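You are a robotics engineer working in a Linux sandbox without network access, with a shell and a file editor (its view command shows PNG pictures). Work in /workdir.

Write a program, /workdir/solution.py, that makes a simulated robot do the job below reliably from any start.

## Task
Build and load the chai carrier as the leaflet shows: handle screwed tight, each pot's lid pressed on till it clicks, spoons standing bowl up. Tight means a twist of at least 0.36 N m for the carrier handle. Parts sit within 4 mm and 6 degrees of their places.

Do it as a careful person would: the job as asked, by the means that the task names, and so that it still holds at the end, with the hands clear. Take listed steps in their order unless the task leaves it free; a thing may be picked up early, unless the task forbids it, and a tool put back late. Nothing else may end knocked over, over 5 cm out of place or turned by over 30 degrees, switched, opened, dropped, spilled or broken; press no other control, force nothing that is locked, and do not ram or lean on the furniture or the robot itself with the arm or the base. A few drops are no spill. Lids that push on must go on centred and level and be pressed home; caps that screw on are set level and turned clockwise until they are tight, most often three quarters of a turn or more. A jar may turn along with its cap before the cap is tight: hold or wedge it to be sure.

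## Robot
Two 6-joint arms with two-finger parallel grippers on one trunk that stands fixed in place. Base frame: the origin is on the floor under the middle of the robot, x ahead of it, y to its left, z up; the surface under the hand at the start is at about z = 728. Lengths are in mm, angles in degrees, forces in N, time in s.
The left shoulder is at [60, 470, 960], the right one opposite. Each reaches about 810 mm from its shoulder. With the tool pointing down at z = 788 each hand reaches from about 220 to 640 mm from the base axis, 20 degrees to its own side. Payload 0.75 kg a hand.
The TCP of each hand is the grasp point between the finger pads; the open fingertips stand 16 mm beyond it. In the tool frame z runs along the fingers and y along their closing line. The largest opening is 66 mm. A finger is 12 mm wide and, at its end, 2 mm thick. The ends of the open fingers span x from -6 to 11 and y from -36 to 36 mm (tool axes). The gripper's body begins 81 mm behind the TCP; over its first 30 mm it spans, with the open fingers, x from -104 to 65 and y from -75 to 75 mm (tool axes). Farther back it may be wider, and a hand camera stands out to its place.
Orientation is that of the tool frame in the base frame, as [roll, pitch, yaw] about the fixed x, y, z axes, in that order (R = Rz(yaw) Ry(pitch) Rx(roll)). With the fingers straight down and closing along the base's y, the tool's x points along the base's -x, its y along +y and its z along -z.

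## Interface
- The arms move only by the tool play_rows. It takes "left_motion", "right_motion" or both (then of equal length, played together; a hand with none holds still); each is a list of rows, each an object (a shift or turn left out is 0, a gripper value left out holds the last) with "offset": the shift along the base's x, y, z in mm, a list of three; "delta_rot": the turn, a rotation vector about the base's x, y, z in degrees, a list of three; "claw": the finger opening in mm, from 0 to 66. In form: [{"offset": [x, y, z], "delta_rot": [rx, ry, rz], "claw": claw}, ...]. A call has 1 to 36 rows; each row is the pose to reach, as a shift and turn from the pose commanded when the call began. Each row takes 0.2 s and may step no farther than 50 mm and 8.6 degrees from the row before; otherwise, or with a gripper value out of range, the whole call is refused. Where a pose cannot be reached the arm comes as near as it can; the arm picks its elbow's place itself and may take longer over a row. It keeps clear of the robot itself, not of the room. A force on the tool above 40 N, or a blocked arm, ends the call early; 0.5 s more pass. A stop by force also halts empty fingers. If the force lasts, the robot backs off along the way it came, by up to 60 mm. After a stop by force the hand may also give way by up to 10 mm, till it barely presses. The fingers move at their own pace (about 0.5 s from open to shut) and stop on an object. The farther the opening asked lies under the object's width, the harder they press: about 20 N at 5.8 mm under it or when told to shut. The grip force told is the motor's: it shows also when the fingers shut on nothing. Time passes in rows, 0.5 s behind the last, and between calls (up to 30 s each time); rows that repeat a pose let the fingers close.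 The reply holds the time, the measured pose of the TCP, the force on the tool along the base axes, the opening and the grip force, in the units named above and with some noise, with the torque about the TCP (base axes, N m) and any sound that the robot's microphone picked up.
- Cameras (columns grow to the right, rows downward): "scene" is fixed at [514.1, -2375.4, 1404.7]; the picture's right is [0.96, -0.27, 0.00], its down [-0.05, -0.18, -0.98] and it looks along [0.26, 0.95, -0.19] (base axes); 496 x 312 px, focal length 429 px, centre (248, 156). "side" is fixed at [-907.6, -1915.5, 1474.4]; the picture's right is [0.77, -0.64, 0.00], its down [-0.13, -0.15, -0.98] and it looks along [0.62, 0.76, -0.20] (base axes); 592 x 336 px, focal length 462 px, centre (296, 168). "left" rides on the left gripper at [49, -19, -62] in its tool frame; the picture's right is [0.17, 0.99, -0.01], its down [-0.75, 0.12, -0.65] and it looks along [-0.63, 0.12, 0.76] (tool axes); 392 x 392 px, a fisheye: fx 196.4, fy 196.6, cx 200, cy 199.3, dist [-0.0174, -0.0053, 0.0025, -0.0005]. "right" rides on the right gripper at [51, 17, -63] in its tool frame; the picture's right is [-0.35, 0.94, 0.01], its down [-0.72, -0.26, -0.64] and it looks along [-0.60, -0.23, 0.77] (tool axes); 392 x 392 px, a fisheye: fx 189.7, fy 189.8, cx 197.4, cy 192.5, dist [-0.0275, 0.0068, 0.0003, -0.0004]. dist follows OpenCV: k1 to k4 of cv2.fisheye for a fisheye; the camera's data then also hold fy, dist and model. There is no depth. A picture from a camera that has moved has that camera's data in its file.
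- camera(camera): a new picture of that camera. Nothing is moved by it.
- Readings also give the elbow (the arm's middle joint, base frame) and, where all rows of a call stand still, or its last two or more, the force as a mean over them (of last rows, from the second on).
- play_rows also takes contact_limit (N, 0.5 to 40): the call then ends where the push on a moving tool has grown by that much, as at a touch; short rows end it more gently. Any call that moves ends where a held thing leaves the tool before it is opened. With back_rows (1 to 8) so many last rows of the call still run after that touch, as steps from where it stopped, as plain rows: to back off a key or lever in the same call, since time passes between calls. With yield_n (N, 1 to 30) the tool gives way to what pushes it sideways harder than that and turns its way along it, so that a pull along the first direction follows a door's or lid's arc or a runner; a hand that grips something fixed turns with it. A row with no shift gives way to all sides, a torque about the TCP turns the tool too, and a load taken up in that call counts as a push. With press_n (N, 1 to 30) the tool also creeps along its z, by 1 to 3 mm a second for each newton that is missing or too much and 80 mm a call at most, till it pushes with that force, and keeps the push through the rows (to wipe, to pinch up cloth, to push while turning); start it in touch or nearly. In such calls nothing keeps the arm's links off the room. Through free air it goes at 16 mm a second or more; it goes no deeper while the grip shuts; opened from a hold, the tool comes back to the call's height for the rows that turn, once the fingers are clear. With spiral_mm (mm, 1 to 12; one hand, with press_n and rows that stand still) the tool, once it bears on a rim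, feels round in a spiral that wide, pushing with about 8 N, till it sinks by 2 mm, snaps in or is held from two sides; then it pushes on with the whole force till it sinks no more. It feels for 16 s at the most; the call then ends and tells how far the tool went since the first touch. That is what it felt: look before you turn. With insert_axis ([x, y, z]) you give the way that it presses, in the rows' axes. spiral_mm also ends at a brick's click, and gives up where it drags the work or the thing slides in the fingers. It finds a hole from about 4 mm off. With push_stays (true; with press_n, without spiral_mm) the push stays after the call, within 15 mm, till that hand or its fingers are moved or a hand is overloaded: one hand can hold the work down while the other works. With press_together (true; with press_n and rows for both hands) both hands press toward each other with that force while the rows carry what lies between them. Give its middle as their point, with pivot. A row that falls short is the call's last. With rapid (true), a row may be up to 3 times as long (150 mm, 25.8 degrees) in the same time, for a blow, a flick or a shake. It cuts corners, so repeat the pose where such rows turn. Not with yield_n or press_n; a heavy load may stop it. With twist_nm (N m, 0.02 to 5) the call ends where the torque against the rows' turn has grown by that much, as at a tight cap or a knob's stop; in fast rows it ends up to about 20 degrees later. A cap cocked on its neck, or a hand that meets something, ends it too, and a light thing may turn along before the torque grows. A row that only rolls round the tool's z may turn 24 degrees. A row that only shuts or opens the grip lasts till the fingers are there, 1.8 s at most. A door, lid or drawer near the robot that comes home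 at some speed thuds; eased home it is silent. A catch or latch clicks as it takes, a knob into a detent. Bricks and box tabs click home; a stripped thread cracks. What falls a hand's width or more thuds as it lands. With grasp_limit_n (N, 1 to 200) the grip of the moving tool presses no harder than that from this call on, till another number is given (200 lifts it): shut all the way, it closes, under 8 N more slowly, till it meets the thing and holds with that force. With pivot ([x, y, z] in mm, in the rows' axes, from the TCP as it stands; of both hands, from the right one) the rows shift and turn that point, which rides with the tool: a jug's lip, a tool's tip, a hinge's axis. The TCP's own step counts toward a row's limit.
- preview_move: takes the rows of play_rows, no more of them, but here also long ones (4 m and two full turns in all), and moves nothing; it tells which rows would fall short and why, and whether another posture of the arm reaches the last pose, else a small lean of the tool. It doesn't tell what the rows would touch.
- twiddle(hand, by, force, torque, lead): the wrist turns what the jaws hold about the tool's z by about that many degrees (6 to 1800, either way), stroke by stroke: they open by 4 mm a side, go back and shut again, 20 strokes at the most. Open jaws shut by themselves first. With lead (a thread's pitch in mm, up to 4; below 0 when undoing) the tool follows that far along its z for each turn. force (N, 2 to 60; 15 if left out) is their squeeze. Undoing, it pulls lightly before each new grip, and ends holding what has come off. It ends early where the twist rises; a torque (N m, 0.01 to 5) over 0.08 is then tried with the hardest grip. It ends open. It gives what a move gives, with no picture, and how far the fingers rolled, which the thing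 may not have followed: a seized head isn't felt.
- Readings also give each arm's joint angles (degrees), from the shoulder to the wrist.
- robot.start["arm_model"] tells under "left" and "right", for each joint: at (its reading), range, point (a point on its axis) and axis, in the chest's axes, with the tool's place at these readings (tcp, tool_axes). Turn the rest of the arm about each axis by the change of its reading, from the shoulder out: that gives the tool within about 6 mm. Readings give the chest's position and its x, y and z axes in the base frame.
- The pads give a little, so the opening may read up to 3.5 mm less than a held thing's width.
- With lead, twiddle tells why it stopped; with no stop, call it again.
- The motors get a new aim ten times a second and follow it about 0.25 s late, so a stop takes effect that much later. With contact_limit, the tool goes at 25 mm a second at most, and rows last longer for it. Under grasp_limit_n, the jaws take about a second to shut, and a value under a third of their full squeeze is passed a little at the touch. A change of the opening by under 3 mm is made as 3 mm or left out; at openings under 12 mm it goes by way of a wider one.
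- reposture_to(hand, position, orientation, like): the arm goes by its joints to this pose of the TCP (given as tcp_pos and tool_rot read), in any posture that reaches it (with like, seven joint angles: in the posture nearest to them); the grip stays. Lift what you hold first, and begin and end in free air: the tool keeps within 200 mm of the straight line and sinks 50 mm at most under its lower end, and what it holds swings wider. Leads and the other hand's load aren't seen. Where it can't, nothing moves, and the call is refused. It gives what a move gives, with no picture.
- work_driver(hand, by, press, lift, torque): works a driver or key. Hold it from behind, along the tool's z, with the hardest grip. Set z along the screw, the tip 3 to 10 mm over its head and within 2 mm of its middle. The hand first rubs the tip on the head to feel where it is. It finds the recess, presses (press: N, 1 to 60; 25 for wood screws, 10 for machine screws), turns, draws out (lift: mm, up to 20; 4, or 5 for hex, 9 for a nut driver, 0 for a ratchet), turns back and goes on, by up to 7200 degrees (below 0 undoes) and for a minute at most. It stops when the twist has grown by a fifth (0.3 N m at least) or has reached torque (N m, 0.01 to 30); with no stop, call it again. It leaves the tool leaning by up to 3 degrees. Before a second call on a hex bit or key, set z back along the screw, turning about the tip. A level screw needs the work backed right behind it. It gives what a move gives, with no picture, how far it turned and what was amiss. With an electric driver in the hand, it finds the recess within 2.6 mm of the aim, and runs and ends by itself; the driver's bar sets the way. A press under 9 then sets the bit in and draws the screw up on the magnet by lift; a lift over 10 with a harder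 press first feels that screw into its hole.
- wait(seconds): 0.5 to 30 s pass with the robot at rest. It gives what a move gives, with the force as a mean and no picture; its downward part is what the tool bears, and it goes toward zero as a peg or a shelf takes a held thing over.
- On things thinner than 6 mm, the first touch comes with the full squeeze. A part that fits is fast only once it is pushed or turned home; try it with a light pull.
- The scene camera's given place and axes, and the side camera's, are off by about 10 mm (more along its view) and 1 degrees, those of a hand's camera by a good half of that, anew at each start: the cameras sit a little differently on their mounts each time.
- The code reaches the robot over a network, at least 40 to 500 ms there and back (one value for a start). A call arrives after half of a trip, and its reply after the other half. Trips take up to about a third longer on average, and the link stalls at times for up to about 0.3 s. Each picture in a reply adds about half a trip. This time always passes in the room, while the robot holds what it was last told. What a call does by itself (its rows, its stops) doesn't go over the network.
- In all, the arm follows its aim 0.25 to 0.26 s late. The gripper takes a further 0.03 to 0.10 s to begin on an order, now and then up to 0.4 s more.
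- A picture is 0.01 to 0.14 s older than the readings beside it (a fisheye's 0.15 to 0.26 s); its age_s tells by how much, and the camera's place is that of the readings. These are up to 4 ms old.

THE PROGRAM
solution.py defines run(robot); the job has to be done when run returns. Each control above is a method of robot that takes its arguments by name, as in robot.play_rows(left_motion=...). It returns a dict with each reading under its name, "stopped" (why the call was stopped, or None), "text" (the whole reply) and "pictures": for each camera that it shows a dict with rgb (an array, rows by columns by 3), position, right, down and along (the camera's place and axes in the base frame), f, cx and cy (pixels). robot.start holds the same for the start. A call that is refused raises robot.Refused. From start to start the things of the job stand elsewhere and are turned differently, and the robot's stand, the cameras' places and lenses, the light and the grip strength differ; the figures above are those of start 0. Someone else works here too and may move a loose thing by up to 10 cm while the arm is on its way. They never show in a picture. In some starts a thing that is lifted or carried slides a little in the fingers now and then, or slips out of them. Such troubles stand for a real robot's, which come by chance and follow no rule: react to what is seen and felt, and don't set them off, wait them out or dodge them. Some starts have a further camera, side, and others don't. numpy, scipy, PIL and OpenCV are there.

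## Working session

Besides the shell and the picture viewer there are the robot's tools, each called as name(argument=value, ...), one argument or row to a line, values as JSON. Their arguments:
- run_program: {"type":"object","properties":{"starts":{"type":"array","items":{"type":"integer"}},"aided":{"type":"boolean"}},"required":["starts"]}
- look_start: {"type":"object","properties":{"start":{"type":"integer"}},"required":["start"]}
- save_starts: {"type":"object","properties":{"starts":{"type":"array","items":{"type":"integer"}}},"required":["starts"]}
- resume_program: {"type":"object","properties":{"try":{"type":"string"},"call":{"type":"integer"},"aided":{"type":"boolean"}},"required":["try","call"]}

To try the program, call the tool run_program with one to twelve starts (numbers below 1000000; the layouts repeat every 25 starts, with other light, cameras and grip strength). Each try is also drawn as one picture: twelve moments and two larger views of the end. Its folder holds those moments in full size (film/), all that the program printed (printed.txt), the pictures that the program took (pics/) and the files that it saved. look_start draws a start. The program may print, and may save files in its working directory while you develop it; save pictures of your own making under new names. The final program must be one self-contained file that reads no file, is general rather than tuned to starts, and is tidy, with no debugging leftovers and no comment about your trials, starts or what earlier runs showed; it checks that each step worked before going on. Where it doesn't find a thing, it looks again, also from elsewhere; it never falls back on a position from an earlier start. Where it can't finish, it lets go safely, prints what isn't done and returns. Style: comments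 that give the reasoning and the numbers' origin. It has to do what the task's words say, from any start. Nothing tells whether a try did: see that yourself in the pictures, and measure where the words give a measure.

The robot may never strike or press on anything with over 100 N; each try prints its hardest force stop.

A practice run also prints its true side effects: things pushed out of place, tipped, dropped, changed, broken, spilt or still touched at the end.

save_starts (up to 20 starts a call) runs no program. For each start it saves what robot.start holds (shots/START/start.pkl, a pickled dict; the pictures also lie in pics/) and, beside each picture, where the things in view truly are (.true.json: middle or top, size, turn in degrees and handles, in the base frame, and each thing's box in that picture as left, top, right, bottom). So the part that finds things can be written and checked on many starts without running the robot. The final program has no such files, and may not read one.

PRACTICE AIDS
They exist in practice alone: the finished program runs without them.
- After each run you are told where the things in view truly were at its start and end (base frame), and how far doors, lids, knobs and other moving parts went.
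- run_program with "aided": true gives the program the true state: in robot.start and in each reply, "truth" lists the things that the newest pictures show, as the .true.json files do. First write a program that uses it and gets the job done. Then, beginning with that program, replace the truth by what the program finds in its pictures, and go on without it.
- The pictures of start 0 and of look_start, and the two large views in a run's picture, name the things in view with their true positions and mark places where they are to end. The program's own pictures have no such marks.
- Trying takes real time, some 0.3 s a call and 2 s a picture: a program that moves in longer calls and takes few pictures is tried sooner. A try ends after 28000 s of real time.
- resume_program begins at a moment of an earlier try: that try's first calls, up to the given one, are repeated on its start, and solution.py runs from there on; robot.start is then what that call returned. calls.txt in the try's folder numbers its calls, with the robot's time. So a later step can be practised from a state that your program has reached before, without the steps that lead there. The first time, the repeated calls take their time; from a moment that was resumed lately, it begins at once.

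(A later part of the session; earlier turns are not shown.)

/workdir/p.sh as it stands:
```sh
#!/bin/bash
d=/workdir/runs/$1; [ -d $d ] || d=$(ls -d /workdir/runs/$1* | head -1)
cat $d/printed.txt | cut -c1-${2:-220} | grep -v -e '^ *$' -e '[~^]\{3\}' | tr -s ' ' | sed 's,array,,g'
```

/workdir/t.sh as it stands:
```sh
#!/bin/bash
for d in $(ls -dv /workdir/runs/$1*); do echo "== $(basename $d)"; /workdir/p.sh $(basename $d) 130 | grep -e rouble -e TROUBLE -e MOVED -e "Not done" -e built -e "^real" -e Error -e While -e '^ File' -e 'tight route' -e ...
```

run_program(
  starts=[1000,1001,1002,1003,1004,1005,1006,1007,1008,1009,1010,1011],
)

```text
start 1000: the program ran to its end; ended at 1674 s after 993 calls; force stops 0; side effects: none; picture: runs/078_start1000/film.png
truly, at the start (base frame, mm): carrier base middle [554.0, 19.0, 757.0], turned -101.0 degrees; spacer sleeve middle [410.0, -347.0, 746.0], turned -123.0 degrees; ring plate middle [339.0, 1.0, 747.0], turned 92.0 degrees; cutting glass middle [497.0, -400.0, 772.0], turned -138.0 degrees; cutting glass middle [292.0, 387.0, 772.0], turned -138.0 degrees; cutting glass middle [403.0, 269.0, 772.0], turned 19.0 degrees; cutting glass middle [507.0, 334.0, 772.0], turned -68.0 degrees; cutting glass middle [764.0, 327.0, 772.0], turned -46.0 degrees; cutting glass middle [758.0, -216.0, 772.0], turned 13.0 degrees; white sugar pot middle [330.0, 253.0, 764.0], turned 76.0 degrees; green fennel pot middle [559.0, 260.0, 764.0], turned -41.0 degrees; stirring spoon middle [315.0, -263.0, 795.0], turned 116.0 degrees; stirring spoon middle [301.0, -306.0, 795.0], turned 159.0 degrees; carrier handle middle [530.0, -258.0, 741.0], turned 180.0 degrees; white pot lid middle [653.0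, -245.0, 743.0], turned -159.0 degrees; green pot lid middle [425.0, -264.0, 743.0], turned -17.0 degrees
truly, at the end (base frame, mm): carrier base middle [534.0, 7.0, 757.0], turned -99.0 degrees; spacer sleeve middle [534.0, 7.0, 751.0], turned 10.0 degrees; ring plate middle [534.0, 8.0, 769.0], turned -99.0 degrees; cutting glass middle [564.0, -46.0, 777.0], turned 13.0 degrees; cutting glass middle [503.0, 63.0, 777.0], turned 24.0 degrees; cutting glass middle [488.0, -38.0, 777.0], turned -49.0 degrees; cutting glass middle [580.0, 51.0, 777.0], turned 74.0 degrees; cutting glass middle [592.0, 128.0, 777.0], turned -154.0 degrees; cutting glass middle [514.0, 141.0, 777.0], turned 46.0 degrees; white sugar pot middle [553.0, -125.0, 769.0], turned 124.0 degrees; green fennel pot middle [474.0, -113.0, 769.0], turned -145.0 degrees; stirring spoon middle [475.0, 17.0, 794.0], turned -16.0 degrees; carrier handle middle [534.0, 7.0, 842.0], turned 176.0 degrees; white pot lid middle [553.0, -125.0, 809.0], turned 172.0 degrees; green pot lid middle [474.0, -113.0, 809.0], turned -15.0 degrees; blue tiffin tin middle [416.0, -483.0, 753.0], turned 41.0 degrees

start 1001: the program ran to its end; ended at 1823 s after 967 calls; force stops 0; side effects: none; picture: runs/078_start1001/film.png
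truly, at the start (base frame, mm): carrier base middle [566.0, -40.0, 759.0], turned -84.0 degrees; spacer sleeve middle [516.0, -291.0, 748.0], turned -34.0 degrees; ring plate middle [379.0, -43.0, 749.0], turned 92.0 degrees; cutting glass middle [344.0, 206.0, 774.0], turned -131.0 degrees; cutting glass middle [715.0, -369.0, 774.0], turned -26.0 degrees; cutting glass middle [532.0, 194.0, 774.0], turned 2.0 degrees; cutting glass middle [480.0, 296.0, 774.0], turned -136.0 degrees; cutting glass middle [419.0, -254.0, 774.0], turned -137.0 degrees; cutting glass middle [610.0, 317.0, 774.0], turned 9.0 degrees; white sugar pot middle [645.0, 257.0, 766.0], turned -180.0 degrees; green fennel pot middle [300.0, 313.0, 766.0], turned -36.0 degrees; stirring spoon middle [345.0, -321.0, 797.0], turned -37.0 degrees; stirring spoon middle [352.0, -362.0, 797.0], turned -47.0 degrees; carrier handle middle [347.0, -403.0, 743.0], turned 73.0 degrees; white pot lid middle [477.0, -378.0, 745.0], turned -88.0 degrees; green pot lid middle [654.0, -319.0, 745.0], turned 172.0 degrees
truly, at the end (base frame, mm): carrier base middle [550.0, -32.0, 759.0], turned -84.0 degrees; spacer sleeve middle [551.0, -32.0, 753.0], turned -111.0 degrees; ring plate middle [550.0, -32.0, 772.0], turned 95.0 degrees; cutting glass middle [506.0, 15.0, 779.0], turned 84.0 degrees; cutting glass middle [594.0, -79.0, 779.0], turned 108.0 degrees; cutting glass middle [586.0, 20.0, 779.0], turned -143.0 degrees; cutting glass middle [578.0, 99.0, 779.0], turned -171.0 degrees; cutting glass middle [515.0, -86.0, 779.0], turned 28.0 degrees; cutting glass middle [498.0, 91.0, 779.0], turned -6.0 degrees; white sugar pot middle [601.0, -156.0, 771.0], turned -87.0 degrees; green fennel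 pot middle [521.0, -162.0, 771.0], turned 8.0 degrees; stirring spoon middle [492.0, -36.0, 796.0], turned 10.0 degrees; stirring spoon middle [609.0, -29.0, 796.0], turned -95.0 degrees; carrier handle middle [550.0, -32.0, 844.0], turned 54.0 degrees; white pot lid middle [601.0, -156.0, 811.0], turned -56.0 degrees; green pot lid middle [521.0, -162.0, 811.0], turned -171.0 degrees

start 1002: the program ran to its end; ended at 1892 s after 988 calls; force stops 0; side effects: none; picture: runs/078_start1002/film.png
truly, at the start (base frame, mm): carrier base middle [569.0, 38.0, 748.0], turned -90.0 degrees; spacer sleeve middle [633.0, -212.0, 737.0], turned -115.0 degrees; ring plate middle [369.0, 45.0, 737.0], turned -78.0 degrees; cutting glass middle [329.0, 277.0, 763.0], turned 20.0 degrees; cutting glass middle [368.0, 395.0, 763.0], turned -142.0 degrees; cutting glass middle [696.0, -194.0, 763.0], turned -90.0 degrees; cutting glass middle [250.0, 251.0, 763.0], turned -158.0 degrees; cutting glass middle [535.0, 325.0, 763.0], turned 129.0 degrees; cutting glass middle [261.0, 330.0, 763.0], turned 36.0 degrees; white sugar pot middle [431.0, 255.0, 755.0], turned 117.0 degrees; green fennel pot middle [530.0, -241.0, 755.0], turned 114.0 degrees; stirring spoon middle [412.0, -235.0, 786.0], turned -83.0 degrees; stirring spoon middle [418.0, -278.0, 786.0], turned -92.0 degrees; carrier handle middle [373.0, -218.0, 735.0], turned -57.0 degrees; white pot lid middle [545.0, -326.0, 733.0], turned 162.0 degrees; green pot lid middle [681.0, -278.0, 733.0], turned -169.0 degrees
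truly, at the end (base frame, mm): carrier base middle [551.0, 43.0, 748.0], turned -88.0 degrees; spacer sleeve middle [552.0, 43.0, 742.0], turned -153.0 degrees; ring plate middle [551.0, 44.0, 760.0], turned 93.0 degrees; cutting glass middle [514.0, -7.0, 768.0], turned -137.0 degrees; cutting glass middle [584.0, 173.0, 768.0], turned 171.0 degrees; cutting glass middle [505.0, 170.0, 768.0], turned 46.0 degrees; cutting glass middle [588.0, 95.0, 768.0], turned -55.0 degrees; cutting glass middle [594.0, -4.0, 768.0], turned 101.0 degrees; cutting glass middle [510.0, 92.0, 768.0], turned -131.0 degrees; white sugar pot middle [596.0, -82.0, 760.0], turned 159.0 degrees; green fennel pot middle [516.0, -86.0, 760.0], turned -164.0 degrees; stirring spoon middle [496.0, 39.0, 785.0], turned 170.0 degrees; stirring spoon middle [612.0, 46.0, 785.0], turned -75.0 degrees; carrier handle middle [551.0, 43.0, 832.0], turned 160.0 degrees; white pot lid middle [596.0, -82.0, 799.0], turned -178.0 degrees; green pot lid middle [516.0, -86.0, 799.0], turned 143.0 degrees

start 1003: the program ran to its end; ended at 1065 s after 576 calls; force stops 0; side effects: none; picture: runs/078_start1003/film.png
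truly, at the start (base frame, mm): carrier base middle [553.0, 61.0, 748.0], turned -95.0 degrees; spacer sleeve middle [363.0, -213.0, 737.0], turned 31.0 degrees; ring plate middle [371.0, 29.0, 738.0], turned 88.0 degrees; cutting glass middle [533.0, -258.0, 763.0], turned 163.0 degrees; cutting glass middle [350.0, 363.0, 763.0], turned 156.0 degrees; cutting glass middle [490.0, 310.0, 763.0], turned 127.0 degrees; cutting glass middle [326.0, 268.0, 763.0], turned 10.0 degrees; cutting glass middle [694.0, 359.0, 763.0], turned 107.0 degrees; cutting glass middle [570.0, 382.0, 763.0], turned 102.0 degrees; white sugar pot middle [420.0, 380.0, 755.0], turned 6.0 degrees; green fennel pot middle [425.0, -199.0, 755.0], turned 153.0 degrees; stirring spoon middle [297.0, -239.0, 786.0], turned 24.0 degrees; stirring spoon middle [314.0, -282.0, 786.0], turned -60.0 degrees; carrier handle middle [276.0, -210.0, 797.0], turned -129.0 degrees; white pot lid middle [646.0, -297.0, 734.0], turned -79.0 degrees; green pot lid middle [410.0, -313.0, 734.0], turned -75.0 degrees
truly, at the end (base frame, mm): carrier base middle [373.0, 28.0, 748.0], turned -94.0 degrees; spacer sleeve middle [373.0, 29.0, 742.0], turned 167.0 degrees; ring plate middle [372.0, 28.0, 761.0], turned 86.0 degrees; cutting glass middle [533.0, -258.0, 763.0], turned 163.0 degrees; cutting glass middle [350.0, 363.0, 763.0], turned 156.0 degrees; cutting glass middle [490.0, 310.0, 763.0], turned 127.0 degrees; cutting glass middle [326.0, 268.0, 763.0], turned 10.0 degrees; cutting glass middle [694.0, 359.0, 763.0], turned 107.0 degrees; cutting glass middle [570.0, 382.0, 763.0], turned 102.0 degrees; white sugar pot middle [420.0, 380.0, 755.0], turned 6.0 degrees; green fennel pot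 middle [425.0, -199.0, 755.0], turned 153.0 degrees; stirring spoon middle [297.0, -239.0, 786.0], turned 24.0 degrees; stirring spoon middle [314.0, -282.0, 786.0], turned -60.0 degrees; carrier handle middle [338.0, -52.0, 771.0], turned 87.0 degrees; white pot lid middle [646.0, -297.0, 734.0], turned -79.0 degrees; green pot lid middle [410.0, -313.0, 734.0], turned -75.0 degrees

start 1004: the program ran to its end; ended at 1735 s after 960 calls; force stops 0; side effects: none; picture: runs/078_start1004/film.png
truly, at the start (base frame, mm): carrier base middle [549.0, 4.0, 754.0], turned -84.0 degrees; spacer sleeve middle [379.0, -414.0, 743.0], turned 108.0 degrees; ring plate middle [374.0, -25.0, 743.0], turned 94.0 degrees; cutting glass middle [310.0, 218.0, 768.0], turned 112.0 degrees; cutting glass middle [306.0, 310.0, 768.0], turned 30.0 degrees; cutting glass middle [427.0, 202.0, 768.0], turned -88.0 degrees; cutting glass middle [590.0, -419.0, 768.0], turned 87.0 degrees; cutting glass middle [517.0, 236.0, 768.0], turned -32.0 degrees; cutting glass middle [553.0, -243.0, 768.0], turned -115.0 degrees; white sugar pot middle [613.0, 281.0, 761.0], turned 114.0 degrees; green fennel pot middle [444.0, 312.0, 761.0], turned 149.0 degrees; stirring spoon middle [355.0, -292.0, 792.0], turned -81.0 degrees; stirring spoon middle [367.0, -337.0, 792.0], turned -166.0 degrees; carrier handle middle [484.0, -330.0, 738.0], turned 3.0 degrees; white pot lid middle [758.0, -325.0, 739.0], turned -3.0 degrees; green pot lid middle [582.0, -311.0, 739.0], turned 127.0 degrees
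truly, at the end (base frame, mm): carrier base middle [546.0, 2.0, 754.0], turned -88.0 degrees; ring plate middle [547.0, 1.0, 766.0], turned 93.0 degrees; cutting glass middle [505.0, 50.0, 773.0], turned -25.0 degrees; cutting glass middle [500.0, 127.0, 773.0], turned -66.0 degrees; cutting glass middle [584.0, 53.0, 773.0], turned -77.0 degrees; cutting glass middle [588.0, -47.0, 773.0], turned -89.0 degrees; cutting glass middle [580.0, 131.0, 773.0], turned -59.0 degrees; cutting glass middle [509.0, -49.0, 773.0], turned 168.0 degrees; white sugar pot middle [591.0, -124.0, 766.0], turned 67.0 degrees; green fennel pot middle [511.0, -129.0, 766.0], turned 81.0 degrees; stirring spoon middle [602.0, 2.0, 791.0], turned 79.0 degrees; stirring spoon middle [491.0, 0.0, 791.0], turned -52.0 degrees; carrier handle middle [546.0, 2.0, 838.0], turned 54.0 degrees; white pot lid middle [591.0, -124.0, 805.0], turned 109.0 degrees; green pot lid middle [511.0, -129.0, 805.0], turned 150.0 degrees; spoon block middle [352.0, -284.0, 744.0], turned -73.0 degrees

start 1005: the program ran to its end; ended at 1685 s after 886 calls; force stops 0; side effects: none; picture: runs/078_start1005/film.png
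truly, at the start (base frame, mm): carrier base middle [562.0, -30.0, 755.0], turned -91.0 degrees; spacer sleeve middle [351.0, -373.0, 744.0], turned -162.0 degrees; ring plate middle [388.0, 1.0, 745.0], turned 87.0 degrees; cutting glass middle [364.0, 251.0, 770.0], turned 30.0 degrees; cutting glass middle [347.0, 321.0, 770.0], turned 129.0 degrees; cutting glass middle [514.0, 223.0, 770.0], turned 77.0 degrees; cutting glass middle [590.0, 327.0, 770.0], turned 93.0 degrees; cutting glass middle [663.0, 202.0, 770.0], turned 100.0 degrees; cutting glass middle [692.0, 293.0, 770.0], turned 152.0 degrees; white sugar pot middle [597.0, -357.0, 762.0], turned -89.0 degrees; green fennel pot middle [563.0, -275.0, 762.0], turned 31.0 degrees; stirring spoon middle [354.0, -277.0, 793.0], turned -79.0 degrees; stirring spoon middle [363.0, -320.0, 793.0], turned -158.0 degrees; carrier handle middle [296.0, -219.0, 739.0], turned -56.0 degrees; white pot lid middle [437.0, -236.0, 741.0], turned 85.0 degrees; green pot lid middle [464.0, -390.0, 741.0], turned 142.0 degrees
truly, at the end (base frame, mm): carrier base middle [558.0, -11.0, 755.0], turned -89.0 degrees; ring plate middle [557.0, -11.0, 767.0], turned 91.0 degrees; cutting glass middle [598.0, 40.0, 775.0], turned 150.0 degrees; cutting glass middle [516.0, 39.0, 775.0], turned -11.0 degrees; cutting glass middle [518.0, -61.0, 775.0], turned 161.0 degrees; cutting glass middle [594.0, 118.0, 775.0], turned 44.0 degrees; cutting glass middle [596.0, -59.0, 775.0], turned -130.0 degrees; cutting glass middle [515.0, 118.0, 775.0], turned 24.0 degrees; white sugar pot middle [598.0, -139.0, 767.0], turned -13.0 degrees; green fennel pot middle [518.0, -141.0, 767.0], turned 111.0 degrees; stirring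 spoon middle [501.0, -14.0, 792.0], turned -168.0 degrees; carrier handle middle [558.0, -11.0, 840.0], turned 100.0 degrees; white pot lid middle [598.0, -139.0, 807.0], turned 146.0 degrees; green pot lid middle [518.0, -141.0, 807.0], turned 172.0 degrees; blue tiffin tin middle [402.0, -477.0, 751.0], turned -23.0 degrees; spoon block middle [353.0, -270.0, 745.0], turned -79.0 degrees

start 1006: the program ran to its end; ended at 1505 s after 895 calls; force stops 0; side effects: none; picture: runs/078_start1006/film.png
truly, at the start (base frame, mm): carrier base middle [534.0, 23.0, 756.0], turned -91.0 degrees; spacer sleeve middle [570.0, -303.0, 745.0], turned 20.0 degrees; ring plate middle [352.0, -33.0, 746.0], turned 92.0 degrees; cutting glass middle [355.0, 219.0, 771.0], turned 100.0 degrees; cutting glass middle [300.0, 337.0, 771.0], turned 108.0 degrees; cutting glass middle [575.0, -244.0, 771.0], turned 4.0 degrees; cutting glass middle [665.0, -202.0, 771.0], turned -12.0 degrees; cutting glass middle [560.0, 243.0, 771.0], turned -129.0 degrees; cutting glass middle [708.0, 330.0, 771.0], turned 93.0 degrees; white sugar pot middle [383.0, 303.0, 763.0], turned 140.0 degrees; green fennel pot middle [471.0, 231.0, 763.0], turned 98.0 degrees; stirring spoon middle [336.0, -296.0, 794.0], turned -107.0 degrees; stirring spoon middle [342.0, -339.0, 794.0], turned -63.0 degrees; carrier handle middle [458.0, -346.0, 740.0], turned 11.0 degrees; white pot lid middle [747.0, -351.0, 742.0], turned -95.0 degrees; green pot lid middle [389.0, -396.0, 742.0], turned -39.0 degrees
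truly, at the end (base frame, mm): carrier base middle [517.0, 3.0, 756.0], turned -95.0 degrees; spacer sleeve middle [517.0, 3.0, 750.0], turned -16.0 degrees; ring plate middle [516.0, 2.0, 769.0], turned 86.0 degrees; cutting glass middle [480.0, 54.0, 776.0], turned -25.0 degrees; cutting glass middle [564.0, 127.0, 776.0], turned 75.0 degrees; cutting glass middle [552.0, -50.0, 776.0], turned 11.0 degrees; cutting glass middle [472.0, -44.0, 776.0], turned -35.0 degrees; cutting glass middle [559.0, 47.0, 776.0], turned 87.0 degrees; cutting glass middle [486.0, 133.0, 776.0], turned -20.0 degrees; white sugar pot middle [545.0, -129.0, 768.0], turned -116.0 degrees; green fennel pot middle [465.0, -123.0, 768.0], turned -135.0 degrees; stirring spoon middle [456.0, 3.0, 793.0], turned 152.0 degrees; stirring spoon middle [572.0, -3.0, 793.0], turned -65.0 degrees; carrier handle middle [517.0, 3.0, 841.0], turned 46.0 degrees; white pot lid middle [545.0, -129.0, 808.0], turned 30.0 degrees; green pot lid middle [465.0, -123.0, 808.0], turned -12.0 degrees

start 1007: the program ran to its end; ended at 1515 s after 896 calls; force stops 0; side effects: none; picture: runs/078_start1007/film.png
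truly, at the start (base frame, mm): carrier base middle [487.0, -118.0, 763.0], turned 81.0 degrees; spacer sleeve middle [605.0, -402.0, 752.0], turned 57.0 degrees; ring plate middle [312.0, -82.0, 752.0], turned -98.0 degrees; cutting glass middle [351.0, 141.0, 777.0], turned 4.0 degrees; cutting glass middle [378.0, -374.0, 777.0], turned 82.0 degrees; cutting glass middle [499.0, -447.0, 777.0], turned 84.0 degrees; cutting glass middle [413.0, 241.0, 777.0], turned -100.0 degrees; cutting glass middle [543.0, 149.0, 777.0], turned 52.0 degrees; cutting glass middle [681.0, 184.0, 777.0], turned 146.0 degrees; white sugar pot middle [473.0, 122.0, 770.0], turned -45.0 degrees; green fennel pot middle [343.0, 247.0, 770.0], turned -45.0 degrees; stirring spoon middle [239.0, -358.0, 801.0], turned -112.0 degrees; stirring spoon middle [222.0, -399.0, 801.0], turned -112.0 degrees; carrier handle middle [272.0, -380.0, 750.0], turned -12.0 degrees; white pot lid middle [211.0, -500.0, 748.0], turned 10.0 degrees; green pot lid middle [467.0, -326.0, 748.0], turned -156.0 degrees
truly, at the end (base frame, mm): carrier base middle [473.0, -114.0, 763.0], turned 78.0 degrees; spacer sleeve middle [473.0, -115.0, 757.0], turned 113.0 degrees; ring plate middle [472.0, -115.0, 775.0], turned 78.0 degrees; cutting glass middle [520.0, -75.0, 782.0], turned -157.0 degrees; cutting glass middle [423.0, -155.0, 782.0], turned -110.0 degrees; cutting glass middle [500.0, -173.0, 782.0], turned -65.0 degrees; cutting glass middle [538.0, 3.0, 782.0], turned -131.0 degrees; cutting glass middle [442.0, -59.0, 782.0], turned 1.0 degrees; cutting glass middle [459.0, 18.0, 782.0], turned 5.0 degrees; white sugar pot middle [484.0, -249.0, 775.0], turned 14.0 degrees; green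 fennel pot middle [407.0, -232.0, 775.0], turned -15.0 degrees; stirring spoon middle [529.0, -126.0, 800.0], turned 97.0 degrees; stirring spoon middle [417.0, -101.0, 800.0], turned -15.0 degrees; carrier handle middle [473.0, -114.0, 847.0], turned -142.0 degrees; white pot lid middle [484.0, -249.0, 814.0], turned -32.0 degrees; green pot lid middle [407.0, -232.0, 814.0], turned -137.0 degrees

start 1008: the program ran to its end; ended at 1916 s after 906 calls; force stops 0; side effects: none; picture: runs/078_start1008/film.png
truly, at the start (base frame, mm): carrier base middle [542.0, -37.0, 755.0], turned -89.0 degrees; spacer sleeve middle [472.0, -444.0, 744.0], turned 101.0 degrees; ring plate middle [361.0, -63.0, 745.0], turned 95.0 degrees; cutting glass middle [313.0, 165.0, 770.0], turned -13.0 degrees; cutting glass middle [267.0, 259.0, 770.0], turned -5.0 degrees; cutting glass middle [554.0, -288.0, 770.0], turned 44.0 degrees; cutting glass middle [463.0, 276.0, 770.0], turned 158.0 degrees; cutting glass middle [501.0, 184.0, 770.0], turned -85.0 degrees; cutting glass middle [643.0, 248.0, 770.0], turned 49.0 degrees; white sugar pot middle [692.0, -409.0, 762.0], turned 62.0 degrees; green fennel pot middle [379.0, 191.0, 762.0], turned 130.0 degrees; stirring spoon middle [375.0, -401.0, 793.0], turned -73.0 degrees; stirring spoon middle [388.0, -443.0, 793.0], turned -73.0 degrees; carrier handle middle [453.0, -337.0, 740.0], turned -39.0 degrees; white pot lid middle [592.0, -368.0, 741.0], turned 10.0 degrees; green pot lid middle [709.0, -317.0, 741.0], turned -84.0 degrees
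truly, at the end (base frame, mm): carrier base middle [533.0, -45.0, 755.0], turned -94.0 degrees; ring plate middle [533.0, -46.0, 768.0], turned -94.0 degrees; cutting glass middle [488.0, -94.0, 775.0], turned -59.0 degrees; cutting glass middle [496.0, 7.0, 775.0], turned -163.0 degrees; cutting glass middle [569.0, -99.0, 775.0], turned -129.0 degrees; cutting glass middle [579.0, 80.0, 775.0], turned 120.0 degrees; cutting glass middle [576.0, 2.0, 775.0], turned 131.0 degrees; cutting glass middle [500.0, 83.0, 775.0], turned 15.0 degrees; white sugar pot middle [565.0, -176.0, 767.0], turned 125.0 degrees; green fennel pot middle [485.0, -171.0, 767.0], turned 172.0 degrees; stirring spoon middle [477.0, -41.0, 792.0], turned -172.0 degrees; stirring spoon middle [593.0, -47.0, 792.0], turned -101.0 degrees; carrier handle middle [533.0, -45.0, 840.0], turned 20.0 degrees; white pot lid middle [565.0, -176.0, 807.0], turned 26.0 degrees; green pot lid middle [485.0, -171.0, 807.0], turned 20.0 degrees; spoon block middle [376.0, -392.0, 745.0], turned -73.0 degrees

start 1009: the program ran to its end; ended at 1897 s after 1027 calls; force stops 0; side effects: none; picture: runs/078_start1009/film.png
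truly, at the start (base frame, mm): carrier base middle [550.0, -30.0, 744.0], turned -94.0 degrees; spacer sleeve middle [406.0, -405.0, 733.0], turned -26.0 degrees; ring plate middle [360.0, 3.0, 733.0], turned 98.0 degrees; cutting glass middle [688.0, -280.0, 759.0], turned -16.0 degrees; cutting glass middle [341.0, 313.0, 759.0], turned 90.0 degrees; cutting glass middle [420.0, 250.0, 759.0], turned -4.0 degrees; cutting glass middle [435.0, 325.0, 759.0], turned 7.0 degrees; cutting glass middle [535.0, -276.0, 759.0], turned -39.0 degrees; cutting glass middle [518.0, 289.0, 759.0], turned 143.0 degrees; white sugar pot middle [322.0, 228.0, 751.0], turned -159.0 degrees; green fennel pot middle [550.0, 219.0, 751.0], turned -176.0 degrees; stirring spoon middle [299.0, -287.0, 782.0], turned -179.0 degrees; stirring spoon middle [324.0, -320.0, 782.0], turned 131.0 degrees; carrier handle middle [315.0, -440.0, 728.0], turned -116.0 degrees; white pot lid middle [444.0, -359.0, 729.0], turned 38.0 degrees; green pot lid middle [406.0, -216.0, 729.0], turned 100.0 degrees
truly, at the end (base frame, mm): carrier base middle [537.0, -21.0, 744.0], turned -89.0 degrees; ring plate middle [536.0, -22.0, 756.0], turned 92.0 degrees; cutting glass middle [578.0, -69.0, 764.0], turned 77.0 degrees; cutting glass middle [492.0, 104.0, 764.0], turned -19.0 degrees; cutting glass middle [573.0, 28.0, 764.0], turned 147.0 degrees; cutting glass middle [572.0, 105.0, 764.0], turned -29.0 degrees; cutting glass middle [496.0, -72.0, 764.0], turned -78.0 degrees; cutting glass middle [497.0, 26.0, 764.0], turned 18.0 degrees; white sugar pot middle [579.0, -148.0, 756.0], turned -53.0 degrees; green fennel pot middle [498.0, -153.0, 756.0], turned -155.0 degrees; stirring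 spoon middle [476.0, -23.0, 781.0], turned -169.0 degrees; stirring spoon middle [591.0, -19.0, 781.0], turned 119.0 degrees; carrier handle middle [537.0, -21.0, 829.0], turned -161.0 degrees; white pot lid middle [579.0, -148.0, 796.0], turned 67.0 degrees; green pot lid middle [498.0, -153.0, 796.0], turned 84.0 degrees; spoon block middle [301.0, -276.0, 734.0], turned -94.0 degrees

start 1010: the program ran to its end; ended at 2018 s after 1093 calls; force stops 0; side effects: none; picture: runs/078_start1010/film.png
truly, at the start (base frame, mm): carrier base middle [538.0, 106.0, 756.0], turned -79.0 degrees; spacer sleeve middle [479.0, -291.0, 745.0], turned -127.0 degrees; ring plate middle [350.0, 88.0, 746.0], turned -77.0 degrees; cutting glass middle [305.0, 299.0, 771.0], turned -41.0 degrees; cutting glass middle [585.0, -160.0, 771.0], turned 17.0 degrees; cutting glass middle [224.0, 388.0, 771.0], turned 0.0 degrees; cutting glass middle [393.0, 354.0, 771.0], turned 146.0 degrees; cutting glass middle [548.0, 398.0, 771.0], turned 7.0 degrees; cutting glass middle [614.0, 505.0, 771.0], turned -144.0 degrees; white sugar pot middle [418.0, 458.0, 763.0], turned -132.0 degrees; green fennel pot middle [428.0, -318.0, 763.0], turned -53.0 degrees; stirring spoon middle [398.0, -167.0, 794.0], turned -104.0 degrees; stirring spoon middle [404.0, -208.0, 794.0], turned -5.0 degrees; carrier handle middle [450.0, -223.0, 740.0], turned 136.0 degrees; white pot lid middle [684.0, -230.0, 742.0], turned 57.0 degrees; green pot lid middle [570.0, -251.0, 742.0], turned 86.0 degrees
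truly, at the end (base frame, mm): carrier base middle [536.0, 114.0, 756.0], turned -77.0 degrees; spacer sleeve middle [536.0, 114.0, 750.0], turned 13.0 degrees; ring plate middle [535.0, 113.0, 768.0], turned 103.0 degrees; cutting glass middle [508.0, 56.0, 776.0], turned -109.0 degrees; cutting glass middle [585.0, 75.0, 776.0], turned 81.0 degrees; cutting glass middle [542.0, 247.0, 776.0], turned -37.0 degrees; cutting glass middle [563.0, 170.0, 776.0], turned -101.0 degrees; cutting glass middle [485.0, 152.0, 776.0], turned 110.0 degrees; cutting glass middle [465.0, 229.0, 776.0], turned 180.0 degrees; white sugar pot middle [604.0, -3.0, 768.0], turned -78.0 degrees; green fennel pot middle [524.0, -20.0, 768.0], turned 18.0 degrees; stirring spoon middle [592.0, 129.0, 793.0], turned 96.0 degrees; stirring spoon middle [480.0, 103.0, 793.0], turned 37.0 degrees; carrier handle middle [536.0, 114.0, 841.0], turned -174.0 degrees; white pot lid middle [604.0, -3.0, 808.0], turned 134.0 degrees; green pot lid middle [524.0, -20.0, 808.0], turned 122.0 degrees

start 1011: the program ran to its end; ended at 1804 s after 889 calls; force stops 0; side effects: none; picture: runs/078_start1011/film.png
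truly, at the start (base frame, mm): carrier base middle [561.0, 24.0, 757.0], turned -92.0 degrees; spacer sleeve middle [465.0, -287.0, 746.0], turned 77.0 degrees; ring plate middle [384.0, 39.0, 747.0], turned 85.0 degrees; cutting glass middle [512.0, 280.0, 772.0], turned -39.0 degrees; cutting glass middle [525.0, -236.0, 772.0], turned -79.0 degrees; cutting glass middle [456.0, -198.0, 772.0], turned 89.0 degrees; cutting glass middle [498.0, 367.0, 772.0], turned -174.0 degrees; cutting glass middle [617.0, 256.0, 772.0], turned 100.0 degrees; cutting glass middle [356.0, 370.0, 772.0], turned -121.0 degrees; white sugar pot middle [690.0, 334.0, 764.0], turned -16.0 degrees; green fennel pot middle [360.0, 263.0, 764.0], turned -153.0 degrees; stirring spoon middle [350.0, -304.0, 795.0], turned -55.0 degrees; stirring spoon middle [335.0, -345.0, 795.0], turned -36.0 degrees; carrier handle middle [315.0, -246.0, 741.0], turned 138.0 degrees; white pot lid middle [546.0, -310.0, 743.0], turned 3.0 degrees; green pot lid middle [654.0, -292.0, 743.0], turned -13.0 degrees
truly, at the end (base frame, mm): carrier base middle [543.0, 32.0, 757.0], turned -90.0 degrees; ring plate middle [542.0, 32.0, 769.0], turned 90.0 degrees; cutting glass middle [583.0, 83.0, 777.0], turned 141.0 degrees; cutting glass middle [581.0, -19.0, 777.0], turned -90.0 degrees; cutting glass middle [501.0, -17.0, 777.0], turned -61.0 degrees; cutting glass middle [583.0, 161.0, 777.0], turned 136.0 degrees; cutting glass middle [502.0, 82.0, 777.0], turned 70.0 degrees; cutting glass middle [502.0, 161.0, 777.0], turned -62.0 degrees; white sugar pot middle [582.0, -96.0, 769.0], turned -77.0 degrees; green fennel pot middle [501.0, -96.0, 769.0], turned -86.0 degrees; stirring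 spoon middle [482.0, 33.0, 794.0], turned -39.0 degrees; stirring spoon middle [603.0, 35.0, 794.0], turned -102.0 degrees; carrier handle middle [543.0, 32.0, 842.0], turned 72.0 degrees; white pot lid middle [582.0, -96.0, 809.0], turned 33.0 degrees; green pot lid middle [501.0, -96.0, 809.0], turned 55.0 degrees; blue tiffin tin middle [394.0, -441.0, 753.0], turned -27.0 degrees
```

```bash
cd /workdir; ./t.sh 078 12
```

```text
== 078_start1000
Trouble with the near spoon in its hole: the spoon does not keep still in the fingers.
[781/135] TROUBLE Trouble at insert>hover
[840/144] CLEARING Trouble('the spoon is not where it should be') set_aside>put_down>look_closely
While clearing the right hand: the spoon is not where it should be.
The carrier is built and loaded.
real 2187 MB 759 cpu 195
== 078_start1001
The carrier is built and loaded.
real 2231 MB 754 cpu 190
== 078_start1002
Trouble with glass 1 in its hole: the glass is not where it should be.
[449/77] TROUBLE Trouble at insert>fetch>pick>grasp>look_closely
The carrier is built and loaded.
real 2344 MB 1014 cpu 217
== 078_start1003
Trouble with the handle screwed on tight: the handle does not sit in its place.
[263/77] TROUBLE Trouble at screw_on_handle>insert>inspect
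Trouble with the handle screwed on tight: the handle is not where it should be.
[278/82] TROUBLE Trouble at screw_on_handle>insert>fetch>pick>grasp>look_closely
Trouble with the handle screwed on tight: no loose handle is to be seen.
[329/104] TROUBLE Trouble at screw_on_handle>insert>choose
Trouble with the handle screwed on tight: no loose handle is to be seen.
[372/123] TROUBLE Trouble at screw_on_handle>insert>choose
Trouble with the handle screwed on tight: no loose handle is to be seen.
[414/142] TROUBLE Trouble at screw_on_handle>insert>choose
Trouble with the carrier and the plate's rest back in their places: no hand can get at the rest.
[417/142] TROUBLE Trouble at put_back>clear_way>move_rest>pick>grasp>get_ready
== 078_start1004
Trouble with glass 3 in its hole: the glass is not where it should be.
[489/81] TROUBLE Trouble at insert>fetch>pick>grasp>look_closely
The carrier is built and loaded.
real 2186 MB 717 cpu 196
== 078_start1005
Trouble with the sleeve on the stud: the sleeve is not where it should be.
[88/39] TROUBLE Trouble at insert>fetch>pick>grasp>look_closely
Trouble with glass 2 in its hole: the glass is not where it should be.
[500/84] TROUBLE Trouble at insert>fetch>pick>grasp>look_closely
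The carrier is built and loaded.
real 2014 MB 975 cpu 174
== 078_start1006
Trouble with glass 3 in its hole: the glass is not where it should be.
[484/82] TROUBLE Trouble at insert>fetch>pick>grasp>look_closely
The carrier is built and loaded.
real 1971 MB 953 cpu 199
== 078_start1007
The carrier is built and loaded.
real 1939 MB 698 cpu 188
== 078_start1008
The carrier is built and loaded.
real 2357 MB 761 cpu 158
== 078_start1009
Trouble with glass 6 in its hole: the glass is not where it should be.
[680/131] TROUBLE Trouble at insert>fetch>pick>grasp>look_closely
The carrier is built and loaded.
real 2202 MB 1058 cpu 177
== 078_start1010
[216/64] robot says {'left hand out of reach, approached as far as the arm can': "row 1 (row 1: the arm can't take that pose fr
[673/111] robot says {'stopped': 'stopped in row 7 (right hand): the held thing left the tool; the commanded pose is now the me
Trouble with the green pot in its hole: the green pot has slipped out of the fingers.
[673/111] TROUBLE Trouble at insert>fetch>pick>move>_devfollow>follow>play
Trouble with the green pot in its hole: the green pot does not go into its place.
[818/132] TROUBLE Trouble at insert
[826/134] CLEARING Trouble('the green pot is not where it should be') set_aside>put_down>look_closely
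While clearing the right hand: the green pot is not where it should be.
The carrier is built and loaded.
real 2535 MB 899 cpu 236
== 078_start1011
The carrier is built and loaded.
real 2194 MB 677 cpu 151
```

```bash
cd /workdir && ./p.sh 078_start1003 150 | sed -n '/CHECKPOINT 3 /,$p' | head -48
```

```text
[222/68] CHECKPOINT 3 clock 422.6
[223/68] PLAN handle right True 0.59 14.25 14.0 [ 1.5 0. 135.7] [370.9 29.2 768.1]
[226/69] seen handle 1.67 [-0.4 -0.8 -0.3 -0.1 1.2 -0.6]
[228/69] at [-1.3 -0.4 -1. -0.1 -0. 0. ]
[229/69] width 18.9 [-1.2 -0. -0.8 -0.1 -0. 0. ]
[231/70] hold handle 0.79 105 [ 0.4 -0.5 -0.6 -0.1 -1.1 0.1] 18.9
[234/71] hold handle 0.8 104 [-0.5 0.2 -0.1 0.2 0.1 0.1] 18.9
[234/71] carrier 0.93 247 [-0.3 0.1 0.9 0. 0.1 0.1]
[236/71] near [0.4 0.8 3.2] [ 7.8 11.2 -3.5]
[238/71] over [ 0.4 -0.3 4.9]
[239/71] enter 1.0 [ 0.7 0.3 -1.1] [11. 19. -0.8]
[240/71] enter 1.8 [ -1.9 -1.1 -13.5] [ 2.2 4.3 -5.9]
[241/71] down False [-1.4 0.2 -4.6] None
[244/72] hold handle 0.71 105 [-0.1 -1.2 -0.6 -0.4 -1.3 0.9] 17.0
[244/72] carrier 0.97 263 [ 1.8 -2.3 0.8 0. 0.1 -0.1]
[246/72] near [-2.3 0.5 0.7] [13.8 22.4 0.5]
[249/72] over [ 0.1 -0. 1.4]
[250/72] enter 1.0 [ 1.1 0.8 -4.6] [ 7.3 12.7 9.3]
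[252/73] carrier 0.98 236 [-0.2 -0.1 0.5 -0. 0.2 -0.1]
[252/73] down True [1.7 2. 3.3] None
[255/74] carrier 0.89 280 [-0.1 -0.1 1.3 0. 0.1 0.1]
[255/74] INSPECT handle 0.3 0.5 1.0 [ 0.7 2.4 -3.9] 1.63 None
Trouble with the handle screwed on tight: the handle does not sit in its place.
[263/77] TROUBLE Trouble at screw_on_handle>insert>inspect
[268/78] carrier 0.97 337 [ 0.2 -0.2 1.3 0.1 0. -0.1]
[274/81] looked again []
[276/81] PLAN handle right True 0.41 15.98 14.0 [ 1.5 0. 135.7] [368.1 28. 768.1]
[278/82] seen handle 0.5 [ 2.7 9.5 -0.1 4.3 -2.2 1.1]
Trouble with the handle screwed on tight: the handle is not where it should be.
[278/82] TROUBLE Trouble at screw_on_handle>insert>fetch>pick>grasp>look_closely
[284/83] carrier 0.98 346 [ 0.8 0.6 1.5 0.2 0. -0.1]
[329/104] looked again []
Trouble with the handle screwed on tight: no loose handle is to be seen.
[329/104] TROUBLE Trouble at screw_on_handle>insert>choose
[334/105] carrier 0.97 359 [-0.8 -0.8 1.1 0.1 0. 0.1]
[372/123] looked again []
Trouble with the handle screwed on tight: no loose handle is to be seen.
[372/123] TROUBLE Trouble at screw_on_handle>insert>choose
[376/124] carrier 0.97 350 [-0. 0.4 1. 0.1 0. -0. ]
[414/142] looked again []
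Trouble with the handle screwed on tight: no loose handle is to be seen.
[414/142] TROUBLE Trouble at screw_on_handle>insert>choose
Trouble with the carrier and the plate's rest back in their places: no hand can get at the rest.
[417/142] TROUBLE Trouble at put_back>clear_way>move_rest>pick>grasp>get_ready
[419/143] carrier 0.98 353 [ 0.5 0.4 1.4 0.1 0. -0.1]
[426/146] looked again []
Trouble with the carrier and the plate's rest back in their places: no hand can get at the rest.
[426/146] TROUBLE Trouble at put_back>clear_way>move_rest>pick>grasp>get_ready
```

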